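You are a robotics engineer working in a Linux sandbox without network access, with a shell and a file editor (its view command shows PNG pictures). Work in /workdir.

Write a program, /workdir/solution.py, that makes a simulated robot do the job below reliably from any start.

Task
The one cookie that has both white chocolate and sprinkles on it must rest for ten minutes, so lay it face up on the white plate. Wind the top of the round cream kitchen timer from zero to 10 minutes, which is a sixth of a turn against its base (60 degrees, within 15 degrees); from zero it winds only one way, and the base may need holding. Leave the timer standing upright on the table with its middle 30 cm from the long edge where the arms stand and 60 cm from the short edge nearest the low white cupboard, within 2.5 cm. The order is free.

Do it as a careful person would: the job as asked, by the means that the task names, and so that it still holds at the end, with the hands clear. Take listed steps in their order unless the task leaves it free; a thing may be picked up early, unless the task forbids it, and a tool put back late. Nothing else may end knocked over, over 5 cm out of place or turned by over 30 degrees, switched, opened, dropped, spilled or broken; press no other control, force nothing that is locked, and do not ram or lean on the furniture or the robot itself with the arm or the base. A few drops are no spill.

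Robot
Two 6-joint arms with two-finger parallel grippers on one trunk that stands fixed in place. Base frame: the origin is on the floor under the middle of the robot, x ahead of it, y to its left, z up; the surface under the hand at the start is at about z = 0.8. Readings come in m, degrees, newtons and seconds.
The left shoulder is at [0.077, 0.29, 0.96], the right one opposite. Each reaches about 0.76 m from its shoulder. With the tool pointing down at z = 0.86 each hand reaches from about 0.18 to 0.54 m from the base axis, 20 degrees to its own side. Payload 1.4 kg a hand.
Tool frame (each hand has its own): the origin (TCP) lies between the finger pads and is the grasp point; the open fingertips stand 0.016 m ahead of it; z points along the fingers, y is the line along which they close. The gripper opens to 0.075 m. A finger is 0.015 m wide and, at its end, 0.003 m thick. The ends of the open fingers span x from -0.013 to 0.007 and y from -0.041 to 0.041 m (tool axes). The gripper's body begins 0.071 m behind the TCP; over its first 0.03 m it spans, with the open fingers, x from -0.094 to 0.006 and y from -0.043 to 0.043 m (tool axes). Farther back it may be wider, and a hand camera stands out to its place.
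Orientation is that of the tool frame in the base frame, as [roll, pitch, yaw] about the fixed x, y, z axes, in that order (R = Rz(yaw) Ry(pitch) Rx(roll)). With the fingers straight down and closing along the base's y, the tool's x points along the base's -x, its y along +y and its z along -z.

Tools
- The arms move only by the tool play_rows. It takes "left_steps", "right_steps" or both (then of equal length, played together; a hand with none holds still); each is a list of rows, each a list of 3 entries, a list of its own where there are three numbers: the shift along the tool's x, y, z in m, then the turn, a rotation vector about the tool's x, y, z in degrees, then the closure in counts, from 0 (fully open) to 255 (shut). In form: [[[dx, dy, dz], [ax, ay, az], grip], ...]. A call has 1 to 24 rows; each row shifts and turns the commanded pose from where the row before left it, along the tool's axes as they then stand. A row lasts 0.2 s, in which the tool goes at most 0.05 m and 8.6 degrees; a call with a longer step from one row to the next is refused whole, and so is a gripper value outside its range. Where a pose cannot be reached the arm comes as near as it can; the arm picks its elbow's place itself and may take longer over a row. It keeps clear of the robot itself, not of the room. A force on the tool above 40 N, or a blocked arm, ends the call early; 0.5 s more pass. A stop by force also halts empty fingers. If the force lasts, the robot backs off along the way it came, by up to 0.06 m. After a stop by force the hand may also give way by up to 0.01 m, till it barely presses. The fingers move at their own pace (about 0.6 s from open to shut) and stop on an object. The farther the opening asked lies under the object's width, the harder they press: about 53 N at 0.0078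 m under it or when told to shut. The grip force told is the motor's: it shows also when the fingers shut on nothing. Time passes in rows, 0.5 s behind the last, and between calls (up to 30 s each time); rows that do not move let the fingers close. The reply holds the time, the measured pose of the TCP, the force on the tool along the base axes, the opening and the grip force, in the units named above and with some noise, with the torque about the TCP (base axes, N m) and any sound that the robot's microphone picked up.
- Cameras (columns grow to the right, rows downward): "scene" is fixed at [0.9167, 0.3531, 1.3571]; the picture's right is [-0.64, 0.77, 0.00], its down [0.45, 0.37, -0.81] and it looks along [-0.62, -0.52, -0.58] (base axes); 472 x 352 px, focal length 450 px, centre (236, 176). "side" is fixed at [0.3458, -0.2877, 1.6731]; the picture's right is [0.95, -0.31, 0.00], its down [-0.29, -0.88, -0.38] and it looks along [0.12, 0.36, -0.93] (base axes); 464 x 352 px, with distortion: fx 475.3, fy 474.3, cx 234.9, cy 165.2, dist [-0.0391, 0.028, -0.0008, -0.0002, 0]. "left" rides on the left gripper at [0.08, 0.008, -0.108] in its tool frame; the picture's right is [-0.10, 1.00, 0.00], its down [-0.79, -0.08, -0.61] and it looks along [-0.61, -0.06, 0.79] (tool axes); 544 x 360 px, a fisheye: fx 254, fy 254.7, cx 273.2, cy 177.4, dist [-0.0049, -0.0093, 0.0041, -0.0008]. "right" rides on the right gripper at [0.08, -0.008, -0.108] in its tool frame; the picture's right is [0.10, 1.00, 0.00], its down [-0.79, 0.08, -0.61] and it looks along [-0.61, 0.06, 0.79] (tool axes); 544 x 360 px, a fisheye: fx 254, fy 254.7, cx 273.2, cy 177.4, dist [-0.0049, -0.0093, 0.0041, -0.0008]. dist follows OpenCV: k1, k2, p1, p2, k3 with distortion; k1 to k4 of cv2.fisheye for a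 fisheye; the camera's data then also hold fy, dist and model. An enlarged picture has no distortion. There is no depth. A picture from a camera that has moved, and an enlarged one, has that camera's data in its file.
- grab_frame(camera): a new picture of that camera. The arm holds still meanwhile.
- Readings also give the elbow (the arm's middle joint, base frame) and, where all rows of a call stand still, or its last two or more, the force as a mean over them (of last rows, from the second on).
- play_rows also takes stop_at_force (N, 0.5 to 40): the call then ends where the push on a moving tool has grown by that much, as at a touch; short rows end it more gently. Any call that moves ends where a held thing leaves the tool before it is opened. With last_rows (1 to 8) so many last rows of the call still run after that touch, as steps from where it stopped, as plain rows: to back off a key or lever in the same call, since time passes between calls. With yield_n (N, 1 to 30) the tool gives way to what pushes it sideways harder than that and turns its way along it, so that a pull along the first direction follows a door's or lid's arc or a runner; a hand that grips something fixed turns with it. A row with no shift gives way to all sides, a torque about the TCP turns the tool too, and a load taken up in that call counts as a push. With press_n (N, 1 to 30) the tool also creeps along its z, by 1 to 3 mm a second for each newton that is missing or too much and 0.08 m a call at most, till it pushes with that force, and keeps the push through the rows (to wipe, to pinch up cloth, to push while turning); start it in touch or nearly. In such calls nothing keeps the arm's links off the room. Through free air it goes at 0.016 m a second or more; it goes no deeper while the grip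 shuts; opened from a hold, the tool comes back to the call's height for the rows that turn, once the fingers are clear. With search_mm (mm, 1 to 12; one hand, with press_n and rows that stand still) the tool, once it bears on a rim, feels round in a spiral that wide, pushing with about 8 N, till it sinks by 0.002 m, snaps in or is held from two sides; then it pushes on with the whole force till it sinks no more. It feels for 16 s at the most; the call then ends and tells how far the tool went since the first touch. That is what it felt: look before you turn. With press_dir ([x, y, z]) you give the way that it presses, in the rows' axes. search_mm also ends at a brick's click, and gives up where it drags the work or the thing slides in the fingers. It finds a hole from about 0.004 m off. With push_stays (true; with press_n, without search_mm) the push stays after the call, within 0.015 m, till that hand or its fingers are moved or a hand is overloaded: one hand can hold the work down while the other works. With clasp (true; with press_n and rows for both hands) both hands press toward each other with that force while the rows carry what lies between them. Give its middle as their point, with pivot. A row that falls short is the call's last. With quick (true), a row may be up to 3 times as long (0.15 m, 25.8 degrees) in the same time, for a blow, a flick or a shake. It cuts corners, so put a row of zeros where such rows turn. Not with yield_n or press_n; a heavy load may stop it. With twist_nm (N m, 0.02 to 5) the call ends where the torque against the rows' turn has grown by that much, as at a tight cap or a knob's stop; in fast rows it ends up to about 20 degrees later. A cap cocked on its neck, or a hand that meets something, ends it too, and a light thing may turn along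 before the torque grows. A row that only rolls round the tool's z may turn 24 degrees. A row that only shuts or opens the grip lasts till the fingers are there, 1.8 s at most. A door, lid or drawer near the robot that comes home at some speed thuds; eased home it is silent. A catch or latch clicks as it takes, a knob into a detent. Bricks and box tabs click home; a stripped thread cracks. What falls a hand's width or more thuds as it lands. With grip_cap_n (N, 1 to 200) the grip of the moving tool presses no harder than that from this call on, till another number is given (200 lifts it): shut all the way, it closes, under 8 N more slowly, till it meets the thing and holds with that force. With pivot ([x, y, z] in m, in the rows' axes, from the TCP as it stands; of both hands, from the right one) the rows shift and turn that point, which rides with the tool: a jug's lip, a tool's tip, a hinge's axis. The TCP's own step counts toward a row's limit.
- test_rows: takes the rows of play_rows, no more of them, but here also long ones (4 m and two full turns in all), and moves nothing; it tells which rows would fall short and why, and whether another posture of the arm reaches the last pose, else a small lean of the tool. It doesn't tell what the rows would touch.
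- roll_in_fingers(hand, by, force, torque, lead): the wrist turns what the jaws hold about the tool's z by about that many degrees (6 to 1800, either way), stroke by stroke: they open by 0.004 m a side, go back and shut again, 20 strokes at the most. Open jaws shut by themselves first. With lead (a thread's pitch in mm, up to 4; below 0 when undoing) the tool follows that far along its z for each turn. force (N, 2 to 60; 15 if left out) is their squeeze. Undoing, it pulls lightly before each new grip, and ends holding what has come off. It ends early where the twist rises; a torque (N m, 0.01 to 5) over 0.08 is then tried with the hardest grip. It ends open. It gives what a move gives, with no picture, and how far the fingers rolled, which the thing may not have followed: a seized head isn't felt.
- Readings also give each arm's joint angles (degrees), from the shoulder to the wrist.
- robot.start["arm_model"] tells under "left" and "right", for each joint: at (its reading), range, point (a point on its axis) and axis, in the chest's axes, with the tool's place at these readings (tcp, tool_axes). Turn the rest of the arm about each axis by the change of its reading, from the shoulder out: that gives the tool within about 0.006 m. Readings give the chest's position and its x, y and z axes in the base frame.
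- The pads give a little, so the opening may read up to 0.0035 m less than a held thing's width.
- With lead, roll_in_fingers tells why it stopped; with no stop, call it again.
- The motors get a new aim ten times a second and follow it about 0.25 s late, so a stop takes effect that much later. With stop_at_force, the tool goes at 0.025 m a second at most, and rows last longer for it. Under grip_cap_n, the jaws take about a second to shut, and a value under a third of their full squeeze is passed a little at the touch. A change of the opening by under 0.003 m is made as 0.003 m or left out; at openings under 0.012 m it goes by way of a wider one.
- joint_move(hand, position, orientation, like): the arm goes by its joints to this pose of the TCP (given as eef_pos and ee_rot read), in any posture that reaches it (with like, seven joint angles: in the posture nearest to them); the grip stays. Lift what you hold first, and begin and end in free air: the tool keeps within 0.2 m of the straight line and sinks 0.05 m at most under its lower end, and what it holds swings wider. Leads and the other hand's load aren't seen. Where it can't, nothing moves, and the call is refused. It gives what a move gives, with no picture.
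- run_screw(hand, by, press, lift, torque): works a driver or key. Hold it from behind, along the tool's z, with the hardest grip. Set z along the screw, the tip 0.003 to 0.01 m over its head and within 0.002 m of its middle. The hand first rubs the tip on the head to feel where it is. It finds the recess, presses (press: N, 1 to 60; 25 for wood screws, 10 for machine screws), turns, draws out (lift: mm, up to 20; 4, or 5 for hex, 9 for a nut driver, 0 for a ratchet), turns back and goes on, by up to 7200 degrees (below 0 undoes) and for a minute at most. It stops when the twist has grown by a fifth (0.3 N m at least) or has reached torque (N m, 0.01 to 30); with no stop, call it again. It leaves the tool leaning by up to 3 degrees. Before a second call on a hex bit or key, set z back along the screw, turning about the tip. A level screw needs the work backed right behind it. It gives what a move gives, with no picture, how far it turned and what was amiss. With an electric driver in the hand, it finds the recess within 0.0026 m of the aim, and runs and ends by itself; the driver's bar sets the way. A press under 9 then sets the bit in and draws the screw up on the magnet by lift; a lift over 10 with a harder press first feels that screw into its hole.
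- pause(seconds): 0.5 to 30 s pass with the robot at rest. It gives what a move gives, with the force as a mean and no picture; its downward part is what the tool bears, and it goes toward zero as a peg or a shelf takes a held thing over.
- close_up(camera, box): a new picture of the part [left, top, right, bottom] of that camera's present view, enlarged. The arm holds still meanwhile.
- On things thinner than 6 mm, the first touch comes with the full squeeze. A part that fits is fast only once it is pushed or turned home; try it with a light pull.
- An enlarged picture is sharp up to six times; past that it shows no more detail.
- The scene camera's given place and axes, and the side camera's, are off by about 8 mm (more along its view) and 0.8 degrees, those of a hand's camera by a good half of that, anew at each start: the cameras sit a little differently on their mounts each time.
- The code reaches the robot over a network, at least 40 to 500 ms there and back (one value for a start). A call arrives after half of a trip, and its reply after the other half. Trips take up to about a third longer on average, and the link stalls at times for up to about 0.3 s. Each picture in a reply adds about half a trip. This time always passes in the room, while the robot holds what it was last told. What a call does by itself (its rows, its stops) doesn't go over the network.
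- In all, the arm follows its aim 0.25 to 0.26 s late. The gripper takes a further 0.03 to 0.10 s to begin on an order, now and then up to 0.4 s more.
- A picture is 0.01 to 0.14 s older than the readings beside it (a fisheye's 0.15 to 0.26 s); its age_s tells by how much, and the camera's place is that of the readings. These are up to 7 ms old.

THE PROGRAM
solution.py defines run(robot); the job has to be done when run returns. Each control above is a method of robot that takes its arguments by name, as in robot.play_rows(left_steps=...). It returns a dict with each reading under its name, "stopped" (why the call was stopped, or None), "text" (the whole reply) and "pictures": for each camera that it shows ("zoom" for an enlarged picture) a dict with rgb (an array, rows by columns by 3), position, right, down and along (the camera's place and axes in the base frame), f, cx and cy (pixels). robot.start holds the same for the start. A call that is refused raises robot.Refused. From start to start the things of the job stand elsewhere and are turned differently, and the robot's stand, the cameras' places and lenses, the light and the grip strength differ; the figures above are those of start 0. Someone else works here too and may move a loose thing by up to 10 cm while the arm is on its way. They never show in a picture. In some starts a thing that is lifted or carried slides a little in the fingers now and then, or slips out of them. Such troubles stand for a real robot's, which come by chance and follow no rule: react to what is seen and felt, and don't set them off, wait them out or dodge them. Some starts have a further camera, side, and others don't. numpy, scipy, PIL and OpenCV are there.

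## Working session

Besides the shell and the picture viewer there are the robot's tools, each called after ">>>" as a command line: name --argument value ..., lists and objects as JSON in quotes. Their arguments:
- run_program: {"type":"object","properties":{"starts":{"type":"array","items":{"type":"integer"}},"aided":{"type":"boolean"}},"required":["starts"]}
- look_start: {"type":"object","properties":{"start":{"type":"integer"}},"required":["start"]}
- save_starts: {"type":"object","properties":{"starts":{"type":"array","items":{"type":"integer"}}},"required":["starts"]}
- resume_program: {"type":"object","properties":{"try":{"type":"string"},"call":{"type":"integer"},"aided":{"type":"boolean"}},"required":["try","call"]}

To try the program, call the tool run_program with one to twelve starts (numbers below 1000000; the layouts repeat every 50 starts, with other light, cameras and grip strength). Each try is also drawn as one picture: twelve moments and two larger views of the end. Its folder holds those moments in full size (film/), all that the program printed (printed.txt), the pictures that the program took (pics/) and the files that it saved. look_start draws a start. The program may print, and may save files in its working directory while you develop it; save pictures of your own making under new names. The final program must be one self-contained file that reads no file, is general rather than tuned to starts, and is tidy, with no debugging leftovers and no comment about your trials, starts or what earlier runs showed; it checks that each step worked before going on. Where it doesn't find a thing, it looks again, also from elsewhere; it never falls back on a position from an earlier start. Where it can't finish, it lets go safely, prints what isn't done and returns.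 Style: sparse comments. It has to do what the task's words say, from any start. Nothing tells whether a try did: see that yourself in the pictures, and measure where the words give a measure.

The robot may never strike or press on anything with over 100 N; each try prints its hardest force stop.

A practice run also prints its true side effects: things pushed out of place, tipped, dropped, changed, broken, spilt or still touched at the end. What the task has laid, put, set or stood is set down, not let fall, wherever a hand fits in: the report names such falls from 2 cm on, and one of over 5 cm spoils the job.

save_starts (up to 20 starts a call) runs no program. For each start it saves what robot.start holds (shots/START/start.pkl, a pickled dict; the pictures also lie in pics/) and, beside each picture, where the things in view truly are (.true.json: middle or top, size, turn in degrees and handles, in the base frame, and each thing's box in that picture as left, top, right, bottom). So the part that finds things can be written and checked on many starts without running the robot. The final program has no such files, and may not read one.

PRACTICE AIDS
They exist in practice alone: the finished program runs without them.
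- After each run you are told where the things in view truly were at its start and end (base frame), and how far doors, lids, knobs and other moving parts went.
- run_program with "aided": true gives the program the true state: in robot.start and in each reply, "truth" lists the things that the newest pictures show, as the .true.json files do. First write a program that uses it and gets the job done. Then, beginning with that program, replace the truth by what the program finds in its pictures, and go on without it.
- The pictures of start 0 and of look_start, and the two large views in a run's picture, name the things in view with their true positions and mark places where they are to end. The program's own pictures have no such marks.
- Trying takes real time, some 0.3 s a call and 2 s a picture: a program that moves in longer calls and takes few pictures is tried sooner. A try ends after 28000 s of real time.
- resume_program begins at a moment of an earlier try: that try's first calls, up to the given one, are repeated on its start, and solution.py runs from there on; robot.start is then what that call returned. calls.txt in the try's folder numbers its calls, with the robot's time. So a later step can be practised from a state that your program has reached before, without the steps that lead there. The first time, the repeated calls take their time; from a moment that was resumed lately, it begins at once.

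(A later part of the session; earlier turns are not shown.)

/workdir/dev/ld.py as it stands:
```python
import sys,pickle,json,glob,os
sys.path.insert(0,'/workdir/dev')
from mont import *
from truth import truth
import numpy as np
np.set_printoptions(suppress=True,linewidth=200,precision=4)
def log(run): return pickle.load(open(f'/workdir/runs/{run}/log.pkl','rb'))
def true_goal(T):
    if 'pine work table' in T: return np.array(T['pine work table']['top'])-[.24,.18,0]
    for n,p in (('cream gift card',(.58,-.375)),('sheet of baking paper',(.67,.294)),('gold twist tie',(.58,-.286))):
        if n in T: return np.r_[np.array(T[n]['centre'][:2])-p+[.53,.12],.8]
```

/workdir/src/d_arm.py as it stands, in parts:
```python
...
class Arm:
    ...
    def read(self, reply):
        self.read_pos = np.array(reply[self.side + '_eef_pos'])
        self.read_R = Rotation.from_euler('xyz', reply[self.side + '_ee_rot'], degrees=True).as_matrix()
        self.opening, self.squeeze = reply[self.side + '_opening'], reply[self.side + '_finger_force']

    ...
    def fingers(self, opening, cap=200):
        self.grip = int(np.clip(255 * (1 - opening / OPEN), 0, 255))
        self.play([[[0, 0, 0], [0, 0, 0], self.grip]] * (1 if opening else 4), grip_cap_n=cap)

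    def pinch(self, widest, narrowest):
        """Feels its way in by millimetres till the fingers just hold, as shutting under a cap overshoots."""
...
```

```bash
cd /workdir && awk '$1>=74 && $1<=122' runs/071_start135/trace.txt | cut -c1-190 | head -80; grep -n "take_cookie\|lay_cookie" runs/071_start135/trace.txt | cut -c1-200; cat dev/t_sq.py
```

```text
 74 147.8     look(right) -> V18 err [-7.5, -8.4, -3.0] rest [-1.1, -2.9, -1.8] n4
 76 149.0     sight_cookie(V18, [390.5, -158.5, 800.0], 0.180) -> [391.5, -160.5, 800.0]
 77 149.0     settle(right, [386.8, -162.5, 838.7], R(h23.2 t22.0 r0.0))
 77 149.0       move(right, [386.8, -162.5, 838.7], R(h23.2 t22.0 r0.0)) @ ([388.0, -161.5, 838.1] R(h23.2 t21.9 r-0.3)) o75.1/0.0 f[-2.8, -1.7, 1.9]
 78 153.6     look(right) -> V19 err [-6.2, -10.1, -3.4] rest [-0.0, -3.3, -0.9] n5
 80 154.8     sight_cookie(V19, [390.5, -158.5, 800.0], 0.100) -> [390.5, -162.5, 800.0]
 81 154.8     touch_down(right, [386.8, -162.5, 816.7], R(h23.2 t22.0 r0.0))
 81 154.8       move(right, [386.8, -162.5, 833.9], R(h23.2 t22.0 r0.0)) @ ([391.5, -161.1, 837.6] R(h23.4 t22.7 r0.0)) o75.1/0.2 f[1.8, 0.7, 1.0]
 82 158.8       move(right, [386.8, -162.5, 832.6], R(h23.2 t22.0 r0.0)) @ ([386.9, -162.4, 832.8] R(h23.1 t22.2 r-0.1)) o75.1/0.1 f[1.5, 0.3, 2.2]
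 83 160.1       move(right, [386.8, -162.5, 827.8], R(h23.2 t22.0 r0.0)) @ ([386.2, -162.6, 828.9] R(h23.1 t22.0 r0.1)) o75.1/0.1 f[-1.2, -0.7, 0.9]
 84 161.4       move(right, [386.8, -162.5, 823.9], R(h23.2 t22.0 r0.0)) @ ([387.4, -163.4, 824.7] R(h23.0 t22.0 r0.1)) o75.1/0.1 f[-0.3, 1.2, 0.6]
 85 162.8       move(right, [386.8, -162.5, 819.7], R(h23.2 t22.0 r0.0)) @ ([386.9, -161.7, 819.6] R(h23.3 t21.9 r0.0)) o75.1/0.1 f[0.7, 0.4, 1.8]
 86 164.1       move(right, [386.8, -162.5, 814.6], R(h23.2 t22.0 r0.0)) @ ([386.8, -162.2, 818.7] R(h23.3 t21.9 r0.0)) o74.8/0.1 f[2.0, 0.7, 5.4]
 87 165.4       move(right, [386.8, -162.2, 813.7], R(h23.3 t21.9 r0.0)) @ ([387.2, -163.3, 818.0] R(h23.1 t21.9 r0.0)) o74.8/0.2 f[-3.7, -0.7, 9.2]
 88 166.7       move(right, [387.2, -163.3, 826.3], R(h23.1 t21.9 r0.0), 0.010) @ ([386.7, -161.9, 818.7] R(h23.3 t21.9 r0.0)) o74.8/0.1 f[-0.6, -0.6, 2.2]
 89 168.0     look(right) -> V20 err [-5.8, -9.7, -3.7] rest [0.4, -2.4, -0.8] n6
 91 169.2     sight_cookie(V20, [390.5, -158.5, 800.0], 0.100) -> [392.5, -158.5, 800.0]
 92 169.2     pinch(right, 0.058, 0.047) !! Setback('the right arm was stopped: stopped in row 1 (right hand): the held thing left the tool; the commanded pose is now the measured one')
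 92 169.2       fingers(right, 0.065) @ ([387.6, -161.8, 818.6] R(h23.2 t22.4 r-0.2)) o65.3/1.6 f[-0.5, -0.1, 3.5]
 93 172.9       fingers(right, 0.061) @ ([387.6, -161.6, 818.6] R(h23.2 t22.4 r-0.2)) o61.2/0.1 f[0.1, -1.2, 3.0]
 94 174.0       fingers(right, 0.059) @ ([387.6, -161.5, 818.6] R(h23.4 t22.4 r-0.1)) o58.1/0.0 f[0.8, 0.7, 1.7]
 95 175.5       fingers(right, 0.064) @ ([387.6, -161.5, 818.6] R(h23.4 t22.4 r-0.1)) o64.3/0.2 f[0.3, -0.5, 1.9]
 96 176.6       fingers(right, 0.060) @ ([387.6, -161.4, 818.5] R(h23.4 t22.5 r-0.1)) o60.2/0.0 f[1.1, 0.7, 2.4]
 97 178.0       fingers(right, 0.058) @ ([387.6, -161.4, 818.5] R(h23.3 t22.5 r-0.2)) o57.1/0.0 f[0.7, 1.0, 2.2]
 98 179.4       fingers(right, 0.063) @ ([388.3, -162.6, 819.0] R(h23.2 t22.5 r-0.5)) o63.2/0.0 f[-0.1, 0.3, 3.6]
 99 180.5       fingers(right, 0.059) @ ([388.1, -162.3, 818.9] R(h23.2 t22.5 r-0.4)) o59.2/0.0 f[-1.5, -0.7, 2.2]
100 182.0       fingers(right, 0.057) @ ([388.2, -162.3, 818.9] R(h23.2 t22.5 r-0.4)) o56.1/0.0 f[0.8, 0.0, 2.8]
101 183.4       fingers(right, 0.062) @ ([388.9, -164.0, 819.1] R(h23.0 t22.4 r-0.8)) o61.9/0.1 f[0.2, -1.7, 1.6]
102 184.5       fingers(right, 0.058) @ ([388.3, -162.9, 819.0] R(h23.3 t22.5 r-0.4)) o57.8/0.0 f[1.1, 0.2, 2.8]
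103 185.9       fingers(right, 0.055) @ ([388.1, -162.7, 818.7] R(h23.3 t22.5 r-0.3)) o54.7/0.1 f[-1.5, -1.7, 2.5]
104 187.4       fingers(right, 0.061) @ ([388.8, -163.9, 819.0] R(h23.0 t22.5 r-0.8)) o60.9/0.0 f[0.6, -2.3, 2.0]
105 188.5       fingers(right, 0.057) @ ([388.4, -162.8, 818.9] R(h23.2 t22.6 r-0.4)) o56.8/0.1 f[-0.2, -0.3, 1.5]
106 189.4       fingers(right, 0.055) @ ([388.2, -162.8, 818.6] R(h23.2 t22.5 r-0.3)) o53.7/0.2 f[-2.1, -1.1, 2.5]
107 190.3       fingers(right, 0.060) @ ([388.8, -164.0, 819.1] R(h23.0 t22.5 r-0.8)) o60.5/0.2 f[0.6, -0.8, 3.4]
108 191.2       fingers(right, 0.056) @ ([388.4, -162.8, 819.0] R(h23.2 t22.6 r-0.4)) o56.4/0.0 f[0.1, -0.7, 2.0]
109 192.3       fingers(right, 0.054) @ ([388.1, -162.6, 818.7] R(h23.2 t22.5 r-0.3)) o53.7/0.0 f[-0.8, -0.9, 2.2]
110 193.8       fingers(right, 0.059) @ ([388.9, -164.0, 819.1] R(h23.0 t22.5 r-0.8)) o59.5/0.0 f[2.7, -0.4, 0.9]
111 194.9       fingers(right, 0.055) @ ([388.3, -163.1, 818.8] R(h23.2 t22.6 r-0.5)) o55.4/0.0 f[0.3, -0.4, 2.2]
112 196.0       fingers(right, 0.053) @ ([388.2, -163.0, 818.6] R(h23.1 t22.6 r-0.4)) o53.0/2.4 f[-2.0, -1.8, 1.9]
113 196.9       fingers(right, 0.058) @ ([388.4, -163.2, 818.7] R(h23.1 t22.6 r-0.5)) o57.8/0.0 f[-1.6, -1.2, 2.5]
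114 197.8       fingers(right, 0.054) @ ([388.3, -163.0, 818.7] R(h23.1 t22.6 r-0.4)) o54.1/0.0 f[-2.0, -1.5, 2.0]
115 199.2       fingers(right, 0.052) !! Setback('the right arm was stopped: stopped in row 1 (right hand): the held thing left the tool; the commanded pose is now the measured one')
116 201.0 park(left)
117 202.7 touch_down(right, [389.0, -165.2, 800.0], R(h23.1 t22.5 r-1.0))
117 202.7   move(right, [389.0, -165.2, 814.5], R(h23.1 t22.5 r-1.0)) @ ([390.8, -164.2, 819.1] R(h23.1 t23.0 r-1.0)) o52.4/0.0 f[-0.2, -0.2, 3.5]
118 204.0   move(right, [389.0, -165.2, 814.1], R(h23.1 t22.5 r-1.0)) @ ([390.7, -164.2, 818.7] R(h23.1 t23.0 r-1.0)) o52.0/0.1 f[-1.3, -1.2, 7.1]
119 205.4   move(right, [389.0, -165.2, 813.7], R(h23.1 t22.5 r-1.0)) @ ([391.0, -164.8, 818.3] R(h23.0 t23.0 r-0.9)) o52.0/0.1 f[-0.7, -0.5, 9.1]
120 206.7   move(right, [389.0, -165.2, 813.3], R(h23.1 t22.5 r-1.0)) @ ([390.7, -164.3, 818.0] R(h23.0 t22.9 r-0.8)) o52.0/0.1 f[-3.0, -1.2, 10.9]
121 208.0   move(right, [390.7, -164.3, 836.5], R(h23.0 t22.9 r-0.8), 0.010) @ ([388.2, -165.6, 819.3] R(h23.0 t22.1 r-0.9)) o52.4/0.1 f[-1.5, -0.8, -0.5]
122 209.3 fingers(right, 0.075) @ ([386.4, -166.5, 819.2] R(h23.0 t21.5 r-1.0)) o75.1/0.1 f[-1.8, -0.4, -0.6]
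89: 69 132.9 lay_cookie() !! Setback('the right arm was stopped: stopped in row 1 (right hand): the held thing left the tool; the commanded pose is now the measured one')
90: 69 132.9   take_cookie(W(right c0.0 [390.5, -158.5, 800.0] h23 t22)) !! Setback('the right arm was stopped: stopped in row 1 (right hand): the held thing left the tool; the commanded pose is now t
216:171 309.9 lay_cookie() !! Setback('the fingers did not close on the cookie')
217:171 309.9   take_cookie(W(right c0.2 [395.5, -155.5, 800.0] h-7 t22)) !! Setback('the fingers did not close on the cookie')
import glob,re,sys
for f in sorted(sum((glob.glob(f'runs/{p}*/trace.txt') for p in sys.argv[1:]),[])):
    L=open(f).read().split('\n'); out=[]
    for i,l in enumerate(L):
        if ' pinch(' in l:
            j=i+1
            while 'fingers(' in L[j]: j+=1
            s=[re.search(r' o([\d.]+/[\d.]+)',L[j-1])[1]]
            mx=max(float(re.search(r' o[\d.]+/([\d.]+)',x)[1]) for x in L[i+1:j])
            while j<len(L) and 'fingers(' not in L[j]:
                m=re.search(r' o[\d.]+/([\d.]+)',L[j])
                if m: s.append(m[1])
                j+=1
            out.append(' '.join(s[:7])+' .. '+s[-1]+' (max %.1f)'%mx)
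    print(f[5:-10],' || '.join(out))
```

```bash
cd /workdir && cat > dev/t_sq2.py <<'EOF'
import glob,re,sys,numpy as np
rows=[];free=[]
for f in sorted(glob.glob('runs/0[4-7]*/trace.txt')):
    L=open(f).read().split('\n')
    for i,l in enumerate(L):
        if ' pinch(' in l and 'Setback' not in l:
            j=i+1; S=[]
            while 'fingers(' in L[j]:
                m=re.search(r'fingers\(\w+, ([\d.]+)\).* o([\d.]+)/([\d.]+)',L[j]); S.append([float(x) for x in m.groups()]); j+=1
            if len(S)%3: continue
            after=[]
            while j<len(L) and 'fingers(' not in L[j]:
                m=re.search(r' o[\d.]+/([\d.]+)',L[j])
                if m: after.append(float(m[1]))
                j+=1
            B=[(S[k+1][1],S[k+2][1],S[k+2][2],S[k+1][2]) for k in range(0,len(S),3)]
            free+= [(b[0]-b[1],b[2]) for b in B[:-1]]
            rows.append((f[5:-10],B,after))
print(len(rows))
for n,B,a in sorted(rows,key=lambda r:-r[1][-1][2]):
    if B[-1][2]>5.2 or (len(B)>1 and B[-2][2]>0.6): print(n,' '.join('%.1f>%.1f/%.1f'%b[:3] for b in B[-3:]),'| then',a[:2],a[-1:])
F=np.array([r[1][-1][2] for r in rows]); print(np.percentile(F,[0,10,25,50,75,90,100]))
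print(np.histogram(F,[0,2.5,3,3.5,4,4.5,5,6,7,8,10,20]))
free=np.array(free); print(np.histogram(free[:,1],[0,.3,.6,1,1.5,2,2.6])); print(np.percentile(free[:,0],[0,2,10,50,90,98,100]))
print(np.percentile([r[1][-1][1] for r in rows],[0,10,25,50,75,90,100]))
EOF
python dev/t_sq2.py
```

```text
141
045_start14 57.6>54.4/0.1 56.6>53.8/1.5 54.7>53.4/9.2 | then [8.9, 8.5] [9.0]
069_start124 57.9>55.3/1.9 57.3>54.8/2.4 55.8>54.3/7.8 | then [8.4, 8.5] [8.0]
042_start6 59.4>56.6/1.7 58.8>55.7/0.3 56.6>55.2/7.7 | then [8.3, 7.9] [8.1]
056_start75 58.3>55.4/0.0 57.2>54.8/2.5 55.9>54.3/7.1 | then [8.0, 7.0] [2.8]
056_start79 56.5>53.8/1.3 55.6>52.9/1.4 54.0>52.5/7.1 | then [7.8, 7.6] [7.6]
069_start125 58.5>55.7/0.1 57.4>54.7/2.0 55.9>54.1/7.1 | then [7.0, 6.8] [6.1]
043_start20 59.0>56.2/1.6 58.6>55.8/1.8 57.3>55.5/6.4 | then [6.4, 5.4] [5.7]
055_start57 60.8>57.7/0.1 58.6>56.1/2.3 58.0>55.8/5.5 | then [5.2, 5.0] [5.5]
057_start86 56.4>53.6/0.1 55.6>52.8/1.2 54.1>52.0/5.4 | then [5.3, 5.2] [5.6]
042_start5 56.0>52.9/0.1 54.9>52.1/1.7 54.0>51.8/5.1 | then [4.9, 4.4] [4.6]
069_start120 60.1>56.9/0.1 59.0>56.2/1.1 58.1>55.8/4.9 | then [3.9, 4.0] [3.7]
043_start19 60.0>56.8/0.0 58.7>56.1/2.4 58.0>55.9/4.7 | then [4.1, 4.5] [5.2]
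049_start54 59.9>56.8/0.1 58.8>56.3/2.5 58.2>56.0/4.7 | then [5.2, 4.9] [5.2]
063_start105 55.9>52.9/0.0 54.7>52.0/1.4 54.1>51.7/4.7 | then [4.2, 4.5] [4.1]
043_start13 58.0>55.1/0.1 56.9>54.4/1.9 56.2>54.0/4.6 | then [3.9, 4.3] [3.8]
049_start52 57.1>54.0/0.0 55.9>53.3/2.2 55.2>53.0/4.6 | then [4.8, 5.2] [4.4]
069_start123 58.0>54.9/0.1 56.8>54.5/2.5 56.4>54.2/4.6 | then [4.6, 4.5] [4.0]
048_start36 57.0>54.0/0.0 56.2>53.5/1.7 55.6>53.2/4.5 | then [3.9, 3.4] [3.2]
048_start38 60.0>57.0/0.0 59.0>56.3/2.4 58.2>56.2/4.5 | then [4.0, 4.4] [4.8]
057_start89 56.7>53.7/0.2 55.9>53.2/2.1 55.1>52.9/4.4 | then [4.0, 3.9] [4.2]
068_start104 60.0>57.0/0.1 58.9>56.4/2.2 58.3>56.1/4.4 | then [5.1, 4.9] [4.7]
044_start23 57.7>54.8/0.0 56.6>54.0/2.0 55.9>53.6/4.3 | then [3.8, 4.0] [3.9]
045_start14 58.9>55.7/0.0 57.6>55.0/2.4 57.0>55.0/4.3 | then [4.4, 4.2] [3.8]
048_start30 58.9>55.8/0.0 57.7>54.9/1.4 57.0>54.6/4.3 | then [4.7, 3.8] [4.7]
049_start53 57.8>54.7/0.1 56.8>54.1/1.3 55.8>53.7/4.3 | then [3.9, 4.1] [4.4]
055_start68 59.8>57.0/0.1 58.8>56.3/2.0 58.4>56.0/4.3 | then [4.5, 3.9] [4.6]
056_start74 58.7>55.9/0.0 57.8>55.1/1.6 57.0>54.7/4.3 | then [3.3, 3.6] [3.6]
057_start87 60.0>57.0/0.0 59.0>56.4/2.1 58.4>56.2/4.3 | then [3.9, 4.7] [4.0]
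068_start109 56.9>53.9/0.0 55.8>52.9/0.8 54.9>52.6/4.3 | then [3.6, 3.7] [4.7]
069_start130 57.7>54.9/0.0 56.8>54.3/2.5 56.0>53.8/4.3 | then [4.3, 4.3] [4.0]
071_start137 60.6>57.8/0.1 58.6>56.0/2.3 57.9>55.7/4.3 | then [3.9, 4.6] [3.9]
044_start18 59.9>56.8/0.0 58.7>56.2/2.1 58.1>56.0/4.2 | then [4.8, 4.5] [5.6]
055_start54 60.2>57.1/0.2 59.1>56.3/2.1 58.5>56.0/4.2 | then [4.1, 4.2] [4.4]
056_start69 59.9>57.1/0.9 58.8>56.3/1.4 58.2>56.0/4.2 | then [3.7, 3.8] [3.8]
063_start115 56.8>54.1/0.2 55.8>53.0/1.3 55.1>52.7/4.2 | then [3.5, 3.9] [3.8]
042_start3 57.8>54.8/0.1 56.7>53.7/0.8 55.9>53.5/4.1 | then [3.6, 3.3] [3.8]
043_start11 58.0>54.9/0.1 56.8>54.0/1.7 56.0>53.8/4.1 | then [3.8, 3.4] [3.3]
049_start51 59.8>56.9/0.3 58.8>56.3/1.2 58.4>56.1/4.1 | then [3.5, 4.0] [3.8]
055_start64 58.0>54.7/0.0 56.9>54.0/1.1 56.2>53.6/4.1 | then [5.0, 3.5] [4.6]
068_start116 57.0>54.0/0.1 55.9>52.9/1.0 54.8>52.5/4.1 | then [4.2, 3.7] [3.7]
068_start117 59.9>56.8/0.0 58.8>56.3/1.9 58.2>56.0/4.1 | then [3.6, 4.4] [3.7]
071_start150 59.9>56.8/0.1 58.7>56.2/2.0 58.1>55.9/4.1 | then [4.4, 4.6] [4.0]
042_start7 60.0>57.1/0.0 59.0>56.2/1.3 58.3>55.7/4.0 | then [3.8, 3.6] [3.2]
045_start27 56.0>52.9/0.1 54.9>52.0/1.5 54.2>51.8/4.0 | then [4.8, 4.5] [4.4]
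057_start100 59.9>56.9/0.0 58.8>56.2/2.2 58.2>56.0/4.0 | then [4.0, 3.9] [4.5]
068_start110 58.5>55.9/1.0 56.6>54.0/1.8 55.9>53.6/4.0 | then [3.8, 3.4] [3.3]
068_start114 56.6>54.0/0.1 55.9>53.2/1.3 55.1>52.8/4.0 | then [4.2, 4.2] [4.1]
069_start122 56.8>53.8/0.1 55.8>53.1/1.7 55.1>52.8/4.0 | then [4.2, 4.1] [4.1]
071_start132 58.0>55.0/0.1 56.8>54.1/1.0 56.1>53.6/4.0 | then [3.2, 3.7] [3.8]
048_start33 56.8>54.0/0.0 55.9>53.0/2.2 55.1>52.8/3.9 | then [3.8, 4.0] [4.3]
048_start39 57.0>54.0/0.1 56.0>53.3/1.9 55.3>53.0/3.9 | then [3.3, 4.3] [3.9]
063_start113 57.8>54.8/0.1 56.8>54.1/1.4 56.1>53.8/3.9 | then [4.3, 3.7] [4.6]
044_start24 60.1>56.9/0.1 59.0>56.2/0.8 58.1>55.8/3.8 | then [3.7, 3.8] [2.9]
045_start22 58.0>54.8/0.0 56.9>54.0/0.8 56.1>53.6/3.8 | then [3.4, 2.9] [3.3]
049_start50 59.8>57.0/0.0 59.2>56.3/1.2 58.1>56.0/3.8 | then [3.9, 4.3] [4.1]
055_start61 59.8>56.9/0.5 58.7>55.6/0.7 56.5>54.4/3.8 | then [3.9, 3.8] [3.1]
069_start119 60.2>57.3/0.1 59.2>56.3/1.0 58.4>56.2/3.8 | then [3.6, 4.0] [3.9]
071_start151 60.9>57.9/0.0 58.8>56.1/0.9 57.9>55.8/3.8 | then [3.1, 3.3] [3.4]
048_start37 60.1>57.1/0.0 59.1>56.4/2.1 58.4>56.1/3.7 | then [3.7, 4.1] [3.8]
055_start62 58.0>54.9/0.0 56.7>54.1/0.9 55.9>53.6/3.7 | then [4.1, 2.8] [3.0]
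063_start180 58.0>55.2/0.0 57.2>54.2/1.5 56.2>54.0/3.7 | then [4.2, 3.8] [3.9]
048_start31 58.3>55.4/0.1 57.2>54.6/1.1 56.5>54.1/3.6 | then [2.4, 2.7] [2.7]
049_start64 59.0>56.2/0.2 58.0>55.1/0.9 57.2>54.7/3.6 | then [0.2, 0.2] [0.1]
055_start60 57.1>54.1/0.2 56.2>53.3/1.2 55.4>53.0/3.6 | then [3.2, 3.6] [2.8]
055_start66 56.4>53.7/0.1 55.4>52.7/2.5 54.7>52.4/3.6 | then [3.6, 3.6] [3.5]
056_start70 60.1>56.9/0.1 58.8>56.2/1.4 58.0>55.9/3.6 | then [4.0, 4.0] [4.2]
068_start107 60.1>57.0/0.1 59.0>56.1/1.2 58.1>55.9/3.6 | then [4.1, 3.4] [3.3]
044_start25 57.9>55.0/0.0 57.0>54.1/0.8 56.0>53.8/3.5 | then [2.6, 3.7] [3.1]
055_start67 60.1>57.1/0.1 59.0>56.3/1.0 58.3>56.0/3.5 | then [4.0, 3.8] [3.3]
057_start81 59.2>56.2/0.1 58.0>55.2/1.3 57.4>55.2/3.4 | then [3.4, 3.2] [3.2]
049_start55 55.9>52.9/0.0 54.8>52.1/1.0 54.0>51.6/3.3 | then [3.9, 4.1] [4.0]
054_start53 58.5>55.8/0.1 56.4>53.7/1.7 55.8>53.4/3.3 | then [4.1, 4.0] [3.8]
057_start102 57.3>54.3/0.2 56.3>53.6/2.0 55.7>53.3/3.3 | then [3.8, 3.7] [3.4]
063_start173 58.0>54.9/0.1 56.9>54.1/1.2 55.9>53.6/3.3 | then [2.9, 3.6] [2.9]
068_start103 58.0>54.8/0.2 56.8>54.0/1.0 56.0>53.5/3.3 | then [3.9, 3.8] [3.9]
043_start17 59.9>57.0/0.1 59.1>56.2/1.1 58.3>55.9/3.2 | then [3.4, 3.2] [3.2]
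063_start165 56.8>54.1/0.1 55.8>53.0/1.5 55.1>52.7/3.2 | then [3.3, 3.5] [3.6]
071_start131 57.8>54.7/0.1 56.6>53.8/0.9 55.7>53.6/3.2 | then [3.4, 3.7] [3.3]
043_start15 57.0>54.0/0.0 56.1>53.1/0.7 55.5>52.8/3.1 | then [2.5, 1.8] [2.1]
048_start32 57.7>54.6/0.1 56.6>54.0/1.4 56.0>53.8/3.1 | then [4.0, 3.1] [3.7]
057_start84 57.8>54.8/0.2 56.5>53.7/0.7 55.8>53.5/3.1 | then [3.2, 2.9] [3.2]
071_start139 56.8>54.1/0.0 55.8>53.0/0.9 55.1>52.7/2.9 | then [3.6, 2.8] [3.8]
057_start101 58.9>55.9/0.1 57.8>55.1/2.1 57.0>54.5/2.8 | then [3.5, 3.2] [3.3]
049_start64 52.6>52.6/0.0 51.5>48.6/0.8 49.7>46.8/1.9 | then [0.6, 0.2] [0.0]
[0.1 3.  3.3 3.7 4.2 4.6 9.2]
(array([ 2, 12, 35, 37, 34, 11,  3,  1,  5,  1,  0]), array([ 0. ,  2.5,  3. ,  3.5,  4. ,  4.5,  5. ,  6. ,  7. ,  8. , 10. ,
       20. ]))
(array([496,  39,  35,  38,  24,  27]), array([0. , 0.3, 0.6, 1. , 1.5, 2. , 2.6]))
[0.  2.5 2.7 3.  3.1 3.2 3.4]
[46.8 52.6 52.9 53.7 55.7 56.  56.4]
```

```bash
cd /workdir && cat > dev/t_135.py <<'EOF'
exec(open('/workdir/dev/vw.py').read())
L=log('071_start135')
for k in range(109,119):
    n,kw,r=L[k]; print(k,n,str(kw)[:110]); print('    ',r['time_s'],r['right_opening'],r['right_finger_force'],r.get('heard'),r['stopped'])
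print(L[115][2]['text'])
EOF
python dev/t_135.py; ls dev/x*.py dev/y*.py dev/z*.py; grep -l "grip_cap\|finger_force" dev/*.py
```

```text
109 play_rows {'right_steps': [[[0, 0, 0], [0, 0, 0], 71]], 'grip_cap_n': 200}
     193.8 0.0537 0.0 None None
110 play_rows {'right_steps': [[[0, 0, 0], [0, 0, 0], 54]], 'grip_cap_n': 200}
     194.9 0.0595 0.0 None None
111 play_rows {'right_steps': [[[0, 0, 0], [0, 0, 0], 67]], 'grip_cap_n': 200}
     196.0 0.0554 0.0 None None
112 play_rows {'right_steps': [[[0, 0, 0], [0, 0, 0], 74]], 'grip_cap_n': 200}
     196.9 0.053 2.4 None None
113 play_rows {'right_steps': [[[0, 0, 0], [0, 0, 0], 57]], 'grip_cap_n': 200}
     197.8 0.0578 0.0 None None
114 play_rows {'right_steps': [[[0, 0, 0], [0, 0, 0], 71]], 'grip_cap_n': 200}
     199.2 0.0541 0.0 None None
115 play_rows {'right_steps': [[[0, 0, 0], [0, 0, 0], 78]], 'grip_cap_n': 200}
     201.0 0.0524 0.1 crash stopped in row 1 (right hand): the held thing left the tool; the commanded pose is now the measured one
116 pause {'seconds': 1}
     202.7 0.0524 0.0 None None
117 play_rows {'right_steps': [[[0.00071401508269085, 3.8651465276043774e-05, 0.0014857430441260787], [7.004587629559184e-07
     204.0 0.0524 0.0 None None
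118 play_rows {'right_steps': [[[0.001339581026049838, -9.4754760467867e-05, 0.0012257093581649198], [7.276374246539157e-07,
     205.4 0.052 0.1 None None
time_s: 201.0
left_eef_pos: [0.2203, 0.3775, 0.9669]
left_ee_rot: [-179.3, 4.9, -176.5]
left_wrist_force: [0.7, 0.4, 0.4]
left_mean force: [1.43, 0.23, 0.53]
left_wrist_torque: [0.0, 0.01, 0.03]
left_opening: 0.0748
left_finger_force: 0.1
left_joint angles: [-23.2, -15.7, 0.0, 120.4, 70.9, 87.7, -19.6]
left_elbow: [0.013, 0.2801, 1.214]
right_eef_pos: [0.3946, -0.1548, 0.8231]
right_ee_rot: [-178.6, 25.5, -157.8]
right_wrist_force: [0.9, 0.1, 3.4]
right_mean force: [-1.05, -1.47, 1.81]
right_wrist_torque: [-0.12, 0.06, 0.0]
right_opening: 0.0524
right_finger_force: 0.1
right_joint angles: [24.3, 17.7, 0.0, 123.3, 13.5, 92.3, 1.9]
right_elbow: [0.151, -0.2589, 1.2111]
right joints allow a turn about the tool's z of: [120.0, -120.0]
chest position: [-0.0001, -0.0, 0.9601]
chest axes: [[1.0, 0.0, 0.0], [0.0, 1.0, 0.0], [0.0, 0.0, 1.0]]
heard: crash
stopped in row 1 (right hand): the held thing left the tool; the commanded pose is now the measured one
dev/x1.py
dev/x2.py
dev/x3.py
dev/x4.py
dev/x5.py
dev/x6.py
dev/x7.py
dev/y1.py
dev/y2.py
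dev/z1.py
dev/z2.py
dev/z3.py
dev/e2.py
dev/e2b.py
dev/t_135.py
dev/x1.py
dev/x2.py
dev/x3.py
dev/x4.py
dev/x5.py
dev/x6.py
dev/x7.py
```

```bash
cd /workdir && sed -n 110,118p runs/071_start135/calls.txt | cut -c1-150; cat > solution.py <<'EOF'
def run(robot):
    def f(g):
        r = robot.play_rows(right_steps=[[[0, 0, 0], [0, 0, 0], g]], grip_cap_n=200)
        print('%.1f' % (75 * (1 - g / 255)), r['time_s'], r['right_opening'], r['right_finger_force'], r.get('heard'), r['stopped'])
        return r
    print(robot.start['right_opening'], robot.start['time_s'])
    f(78)
    r = robot.pause(seconds=2); print(r['right_opening'], r['right_finger_force'], r.get('heard'))
EOF
```

```text
110 194.9 s play_rows
111 196.0 s play_rows
112 196.9 s play_rows
113 197.8 s play_rows
114 199.2 s play_rows
115 201.0 s play_rows
116 202.7 s pause
117 204.0 s play_rows
118 205.4 s play_rows
```

>>> resume_program --try "071_start135" --call 114

```text
start 135: the program ran to its end; ended at 204 s after 2 calls; force stops 0; side effects: dipped cookie broken; picture: runs/072_start135/film.png
truly, at the start (base frame, m): sprinkled dipped cookie middle [0.396, -0.161, 0.804], turned 112.0 degrees; side plate middle [0.557, -0.13, 0.81], turned 75.0 degrees; dial middle [0.436, 0.063, 0.848], turned to 0.0 degrees (shut 0.0, open 355.0); kitchen timer middle [0.436, 0.063, 0.817], turned 157.0 degrees; pine work table top [0.72, 0.3, 0.8], turned -90.0 degrees; bent silver twist tie middle [0.377, -0.337, 0.801]; gold twist tie middle [0.53, -0.286, 0.801]; pink twist tie middle [0.53, -0.307, 0.801]; small steel spoon middle [0.606, 0.174, 0.805], turned -102.0 degrees; small glass bowl of sprinkles middle [0.563, 0.327, 0.815], turned -90.0 degrees; cream gift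 card middle [0.53, -0.375, 0.8], turned -4.0 degrees; near right dipped cookie middle [0.615, 0.26, 0.804], turned -90.0 degrees; sheet of baking paper middle [0.62, 0.294, 0.8], its own corners [[0.477, 0.373, 0.8], [0.478, 0.214, 0.8], [0.763, 0.215, 0.8], [0.762, 0.374, 0.8]], 100% lying open; far right dipped cookie middle [0.68, 0.251, 0.804], turned -90.0 degrees; pen middle [0.55, -0.45, 0.805], turned -2.0 degrees
truly, at the end (base frame, m): sprinkled dipped cookie middle [7.6, -1.702, -59.996], turned 112.0 degrees; side plate middle [0.557, -0.13, 0.81], turned 75.0 degrees; dial middle [0.48, 0.116, 0.848], turned to -0.0 degrees (shut 0.0, open 355.0); kitchen timer middle [0.48, 0.116, 0.817], turned -165.0 degrees; pine work table top [0.72, 0.3, 0.8], turned -90.0 degrees; bent silver twist tie middle [0.377, -0.337, 0.801]; gold twist tie middle [0.53, -0.286, 0.801]; pink twist tie middle [0.53, -0.307, 0.801]; cream gift card middle [0.53, -0.375, 0.8], turned -4.0 degrees; pen middle [0.55, -0.45, 0.805], turned -2.0 degrees; pink gift card middle [0.72, -0.355, 0.8], turned -86.0 degrees; small glass bowl of sprinkles middle [0.563, 0.327, 0.815], turned -90.0 degrees; box lid middle [0.775, -0.18, 0.832], turned -94.0 degrees; stirring spoon middle [0.475, 0.63, 0.807], turned -82.0 degrees; standing clear gift bag middle [0.755, -0.03, 0.85]; small steel spoon middle [0.606, 0.174, 0.805], turned -102.0 degrees
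truly, parts that move: dial turns from 0 (shut) to 355 (open) degrees: 0 at the start, 0 to 0 on the way, -0 at the end
0.0541 199.2
52.1 201.0 0.0524 0.1 crash stopped in row 1 (right hand): the held thing left the tool; the commanded pose is now the measured one
0.0524 0.1 None
```

```bash
cd /workdir && wc -l src/*.py && cat src/d_arm.py
```

```text
  112 src/a_base.py
  135 src/b_reg.py
  241 src/c_find.py
  225 src/d_arm.py
  534 src/e_job.py
 1247 total


class Blocked(Exception):
    """A step cannot be done as things stand."""


class Setback(Exception):
    """A step went wrong, and can be tried again after a new look."""


OPEN, STEP_DOWN = 0.075, 0.005
STIFFNESS = np.array([80, 80, 80, 14, 10, 10])  # of the joints, in N m per radian
FINGERTIPS = np.array([[0.005, -0.039, 0.016], [0.005, 0.039, 0.016]])

# The open hand as balls: x, y, z in the tool's frame and the radius, in mm.
HAND = np.array([(x, side * y, z, r) for side in (-1, 1) for x, y, z, r in (
    (-1, 39, 10, 7), (-6, 42, -4, 10), (-12, 48, -20, 15), (-15, 55, -48, 20), (-45, 52, -48, 22), (-80, 40, -68, 22),
    (-45, 15, -100, 45))] + [(-45, 0, -155, 35), (-110, 0, -180, 45), (40, 0, -110, 22), (85, 0, -126, 16)]) / 1000


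def clearance(pos, R, things):
    """The least gap from the open hand to these cylinders (foot, radius, height), or from its camera to the table."""
    balls = pos + HAND[:, :3] @ R.T
    gaps = [np.hypot((apart(balls, foot) - radius).clip(0), (balls[:, 2] - TABLE_Z - height).clip(0)) - HAND[:, 3]
            for foot, radius, height in things]
    return np.min(gaps, initial=balls[-1, 2] - TABLE_Z - HAND[-1, 3])


class Arm:
    """Moves in true poses: the read ones, corrected by joint offsets that are learnt from the hand's pictures."""

    def __init__(self, robot, side):
        self.robot, self.side, self.sign = robot, side, 1 if side == 'left' else -1
        model, chest = robot.start['arm_model'][side], np.array(robot.start['chest position'])
        points, axes = chest + model['point'], np.array(model['axis'])
        self.limits = np.array(model['range'])[[1, 3, 4, 5, 6]]
        self.foot, self.shoulder_out = np.r_[points[0, :2], points[1, 2]], apart(points[1], points[0])
        upper, fore = points[3] - points[1], points[4] - points[3]
        self.upper, self.fore = np.linalg.norm(upper), np.linalg.norm(fore)
        self.crook = model['at'][3] - math.degrees(math.acos(unit(upper) @ unit(fore)))
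        wrist = points[6] + axes[6] * ((points[5] - points[6]) @ axes[6])
        self.link = np.linalg.norm(wrist - points[4])
        self.wrist = np.array(model['tool_axes']) @ (wrist - chest - model['tcp'])
        self.grip, self.mount, self.clear = 0, np.zeros(3), None
        self.samples, self.offsets, self.rest = [], np.zeros(6), np.zeros(6)
        self.read(robot.start)

    def read(self, reply):
        self.read_pos = np.array(reply[self.side + '_eef_pos'])
        self.read_R = Rotation.from_euler('xyz', reply[self.side + '_ee_rot'], degrees=True).as_matrix()
        self.opening, self.squeeze = reply[self.side + '_opening'], reply[self.side + '_finger_force']

    def posture(self, pos, R):
        """The room to the nearest limit (degrees, or 2.5 mm of reach), and how each joint would move this pose."""
        wrist = pos + R @ self.wrist
        out = toward(azimuth(wrist - self.foot))
        across, z = np.cross(UP, out), R[:, 2]
        pitch = math.atan2(-z[2], z @ out)
        shoulder = self.foot + out * self.shoulder_out
        knuckle = wrist - self.link * (math.cos(pitch) * out - math.sin(pitch) * UP)
        span = knuckle - shoulder
        cosine = (span @ span - self.upper ** 2 - self.fore ** 2) / (2 * self.upper * self.fore)
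        bend = math.acos(np.clip(cosine, -1, 1))
        lean = math.atan2(span @ out, span[2]) - math.atan2(self.fore * math.sin(bend),
                                                            self.upper + self.fore * math.cos(bend))
        elbow = shoulder + self.upper * (math.sin(lean) * out + math.cos(lean) * UP)
        swivel = -math.sin(pitch) * out - math.cos(pitch) * UP
        roll = math.atan2(R[:, 0] @ np.cross(z, swivel), R[:, 0] @ swivel)
        angles = np.degrees([lean, bend, pitch - lean - bend, math.asin(z @ across), roll])
        angles += [0, self.crook, 90 - self.crook, 90, 0]
        spare = self.upper + self.fore - np.linalg.norm(span)
        room = min(*(angles - self.limits[:, 0]), *(self.limits[:, 1] - angles), spare / 0.0025)
        axes = np.array([UP, across, across, across, swivel, z])
        levers = pos - np.array([self.foot, shoulder, elbow, knuckle, wrist, wrist])
        return room, np.hstack([axes, np.cross(axes, levers)]).T

    def room(self, pos, R):
        return self.posture(pos - self.rest[3:], R)[0]

    def levers(self):
        return self.posture(self.read_pos, self.read_R)[1]

    def learn(self, levers, error):
        self.samples.append((levers, error))
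        self.offsets, rests = fit_offsets(self.samples)
        self.rest = rests[-1]

    def error(self):
        return self.levers() @ self.offsets + self.rest

    def pose(self):
        error = self.error()
        return self.read_pos + error[3:], turn(error[:3]) @ self.read_R

    def play(self, rows, **options):
        for first in range(0, len(rows), 24):
            reply = self.robot.play_rows(**{self.side + '_steps': rows[first:first + 24]}, **options)
            self.read(reply)
            if reply['stopped']:
                raise Setback(f'the {self.side} arm was stopped: {reply["stopped"]}')

    def as_read(self, pos, R):
        """What the readings are when the hand is truly in this pose."""
        error = self.error()
        for _ in range(4):
            error = self.posture(pos - error[3:], turn(-error[:3]) @ R)[1] @ self.offsets + self.rest
        return pos - error[3:], turn(-error[:3]) @ R

    def rows(self, pos, R, new_pos, new_R, step, spin):
        shift, twist = new_pos - pos, rotvec(R.T @ new_R)
        n = math.ceil(max(3, np.linalg.norm(shift) / step, math.degrees(np.linalg.norm(twist)) / spin))
        return [[(shift / n @ R @ turn(twist * k / n)).tolist(), np.degrees(twist / n).tolist(), self.grip]
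                for k in range(n)]

    def move(self, pos, R, step=0.04, spin=7.0):
        """Adds the way from the present pose to the command, so a push or a sag is kept up."""
        self.play(self.rows(self.read_pos, self.read_R, *self.as_read(pos, R), step, spin))

    def bear_down(self, path):
        """Follows poses, each with a downward force, by aiming as far beyond them as the soft joints give way."""
        aims = [(self.read_pos, self.read_R)]
        for pos, R, force in path:
            pos, R = self.as_read(pos, R)
            levers = self.posture(pos, R)[1]
            bends = -force * levers[5] / STIFFNESS
            bends /= max(np.linalg.norm(levers[3:] @ bends) / 0.085, 1)  # farther off, the arm counts as blocked
            for _ in range(8):
                give = self.posture(pos, R)[1] @ bends / 8
                pos, R = pos + give[3:], turn(give[:3]) @ R
            aims.append((pos, R))
        self.play([row for a, b in zip(aims, aims[1:]) for row in self.rows(*a, *b, 0.01, 4)])

    def settle(self, pos, R, within=0.002, **pace):
        """Moves there and makes up for what friction in the joints has held back."""
        for _ in range(4):
            now, now_R = self.pose()
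            if np.linalg.norm(pos - now) < within and np.linalg.norm(rotvec(R @ now_R.T)) < within / 0.08:
                break
            self.move(pos, R, **pace)

    def shift(self, by, step=0.01):
        pos, R = self.pose()
        self.move(pos + by, R, step)

    def glide(self, pos, R):
        """Moves in short legs, each of which makes up for the sag of the last."""
        start, start_R = self.pose()
        twist = rotvec(R @ start_R.T)
        legs = math.ceil(max(apart(pos, start) / 0.06, np.linalg.norm(twist) / 0.6, 1))
        for part in np.arange(1, legs + 1) / legs:
            self.move(start + (pos - start) * part, turn(twist * part) @ start_R, 0.015, 6)

    def touch_down(self, pos, R):
        """Lowers the hand to about this pose, till it is borne, and eases the push again."""
        held, sliding = 0.0, False
        for _ in range(24):
            before, before_R = self.pose()
            if before[2] < pos[2] - 0.012:
                return
            if held and sliding:
                self.move(before - UP * STEP_DOWN, before_R)
            else:
                self.move(np.r_[pos[:2], before[2] - STEP_DOWN], R)
            sunk = before[2] - self.pose()[0][2]
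            held = held + STEP_DOWN - sunk if sunk < 0.4 * STEP_DOWN else 0.0
            sliding |= sunk > 0.7 * STEP_DOWN
            expected = sliding and before[2] < pos[2] + 0.004
            if held > (0.006 if expected else 0.018):  # joint friction alone can hold the hand for a while
                return self.shift(UP * held)

    def fingers(self, opening, cap=200):
        self.grip = int(np.clip(255 * (1 - opening / OPEN), 0, 255))
        self.play([[[0, 0, 0], [0, 0, 0], self.grip]] * (1 if opening else 4), grip_cap_n=cap)

    def pinch(self, widest, narrowest):
        """Feels its way in by millimetres till the fingers just hold, as shutting under a cap overshoots."""
        for width in np.arange(widest, narrowest, -0.001):
            self.fingers(width + 0.007)
            self.fingers(width + 0.003)
            self.fingers(self.opening - 0.0023)  # made as 3 mm, so jaws that stop short don't bite again
            if self.squeeze > 2.5:
                break

    def holding(self):
        return self.squeeze > 1.5 and self.opening > 0.04

    def park(self):
        """Goes up and back, out of the scene camera's way."""
        home = np.array([0.21, 0.38 * self.sign, 0.97])
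        pos, R = self.pose()
        if pos[2] < TABLE_Z + 0.09:
            self.move(np.r_[pos[:2] - 0.03 * R[:2, 2], TABLE_Z + 0.11], R, 0.02)
        if np.linalg.norm(pos - home) > 0.04:
            self.move(home, tool_axes(0, 0))

    def picture(self):
        self.read(self.robot.pause(seconds=0.5))
        view = View(self.robot.grab_frame(camera=self.side)['pictures'][self.side], self.side)
        view.pivot, view.tool, view.levers = self.read_pos, self.read_R, self.levers()
        return view

    def mounted(self, view):
        view.pos, view.clear = view.pos + view.tool @ self.mount, self.clear
        return view

    def find_mount(self, views):
        """Finds how the camera sits on the hand from the fingertips, which are dark in all its pictures."""
        view = views[0]
        red = np.max([v.rgb[..., 0] for v in views], 0)
        dark = (red < 0.6 * np.percentile(red[:len(red) // 2], 60)).astype(np.uint8)
        self.clear = cv2.erode(1 - dark, np.ones((7, 7))).astype(np.float32)
        tips = view.pivot + FINGERTIPS @ view.tool.T
        middle, level = view.project(tips).mean(0).astype(int)
        parts = cv2.connectedComponents(dark[level - 60:level + 100])[1]
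        seen = []
        for left in (middle - 120, middle):
            part = parts[:, left:left + 120]
            rows, columns = np.nonzero(part == np.bincount(part[110:].ravel(), minlength=2)[1:].argmax() + 1)
            if len(rows):
                seen.append([left + columns[rows <= rows.min() + 1].mean(), level - 60.5 + rows.min()])
        if len(seen) == 2:
            fit = least_squares(lambda m: np.r_[(view.project(tips - view.tool @ m) - seen).ravel(), m * 50],
                                np.zeros(3), x_scale=0.001)
            if fit.cost < 8:
                self.mount = fit.x
```

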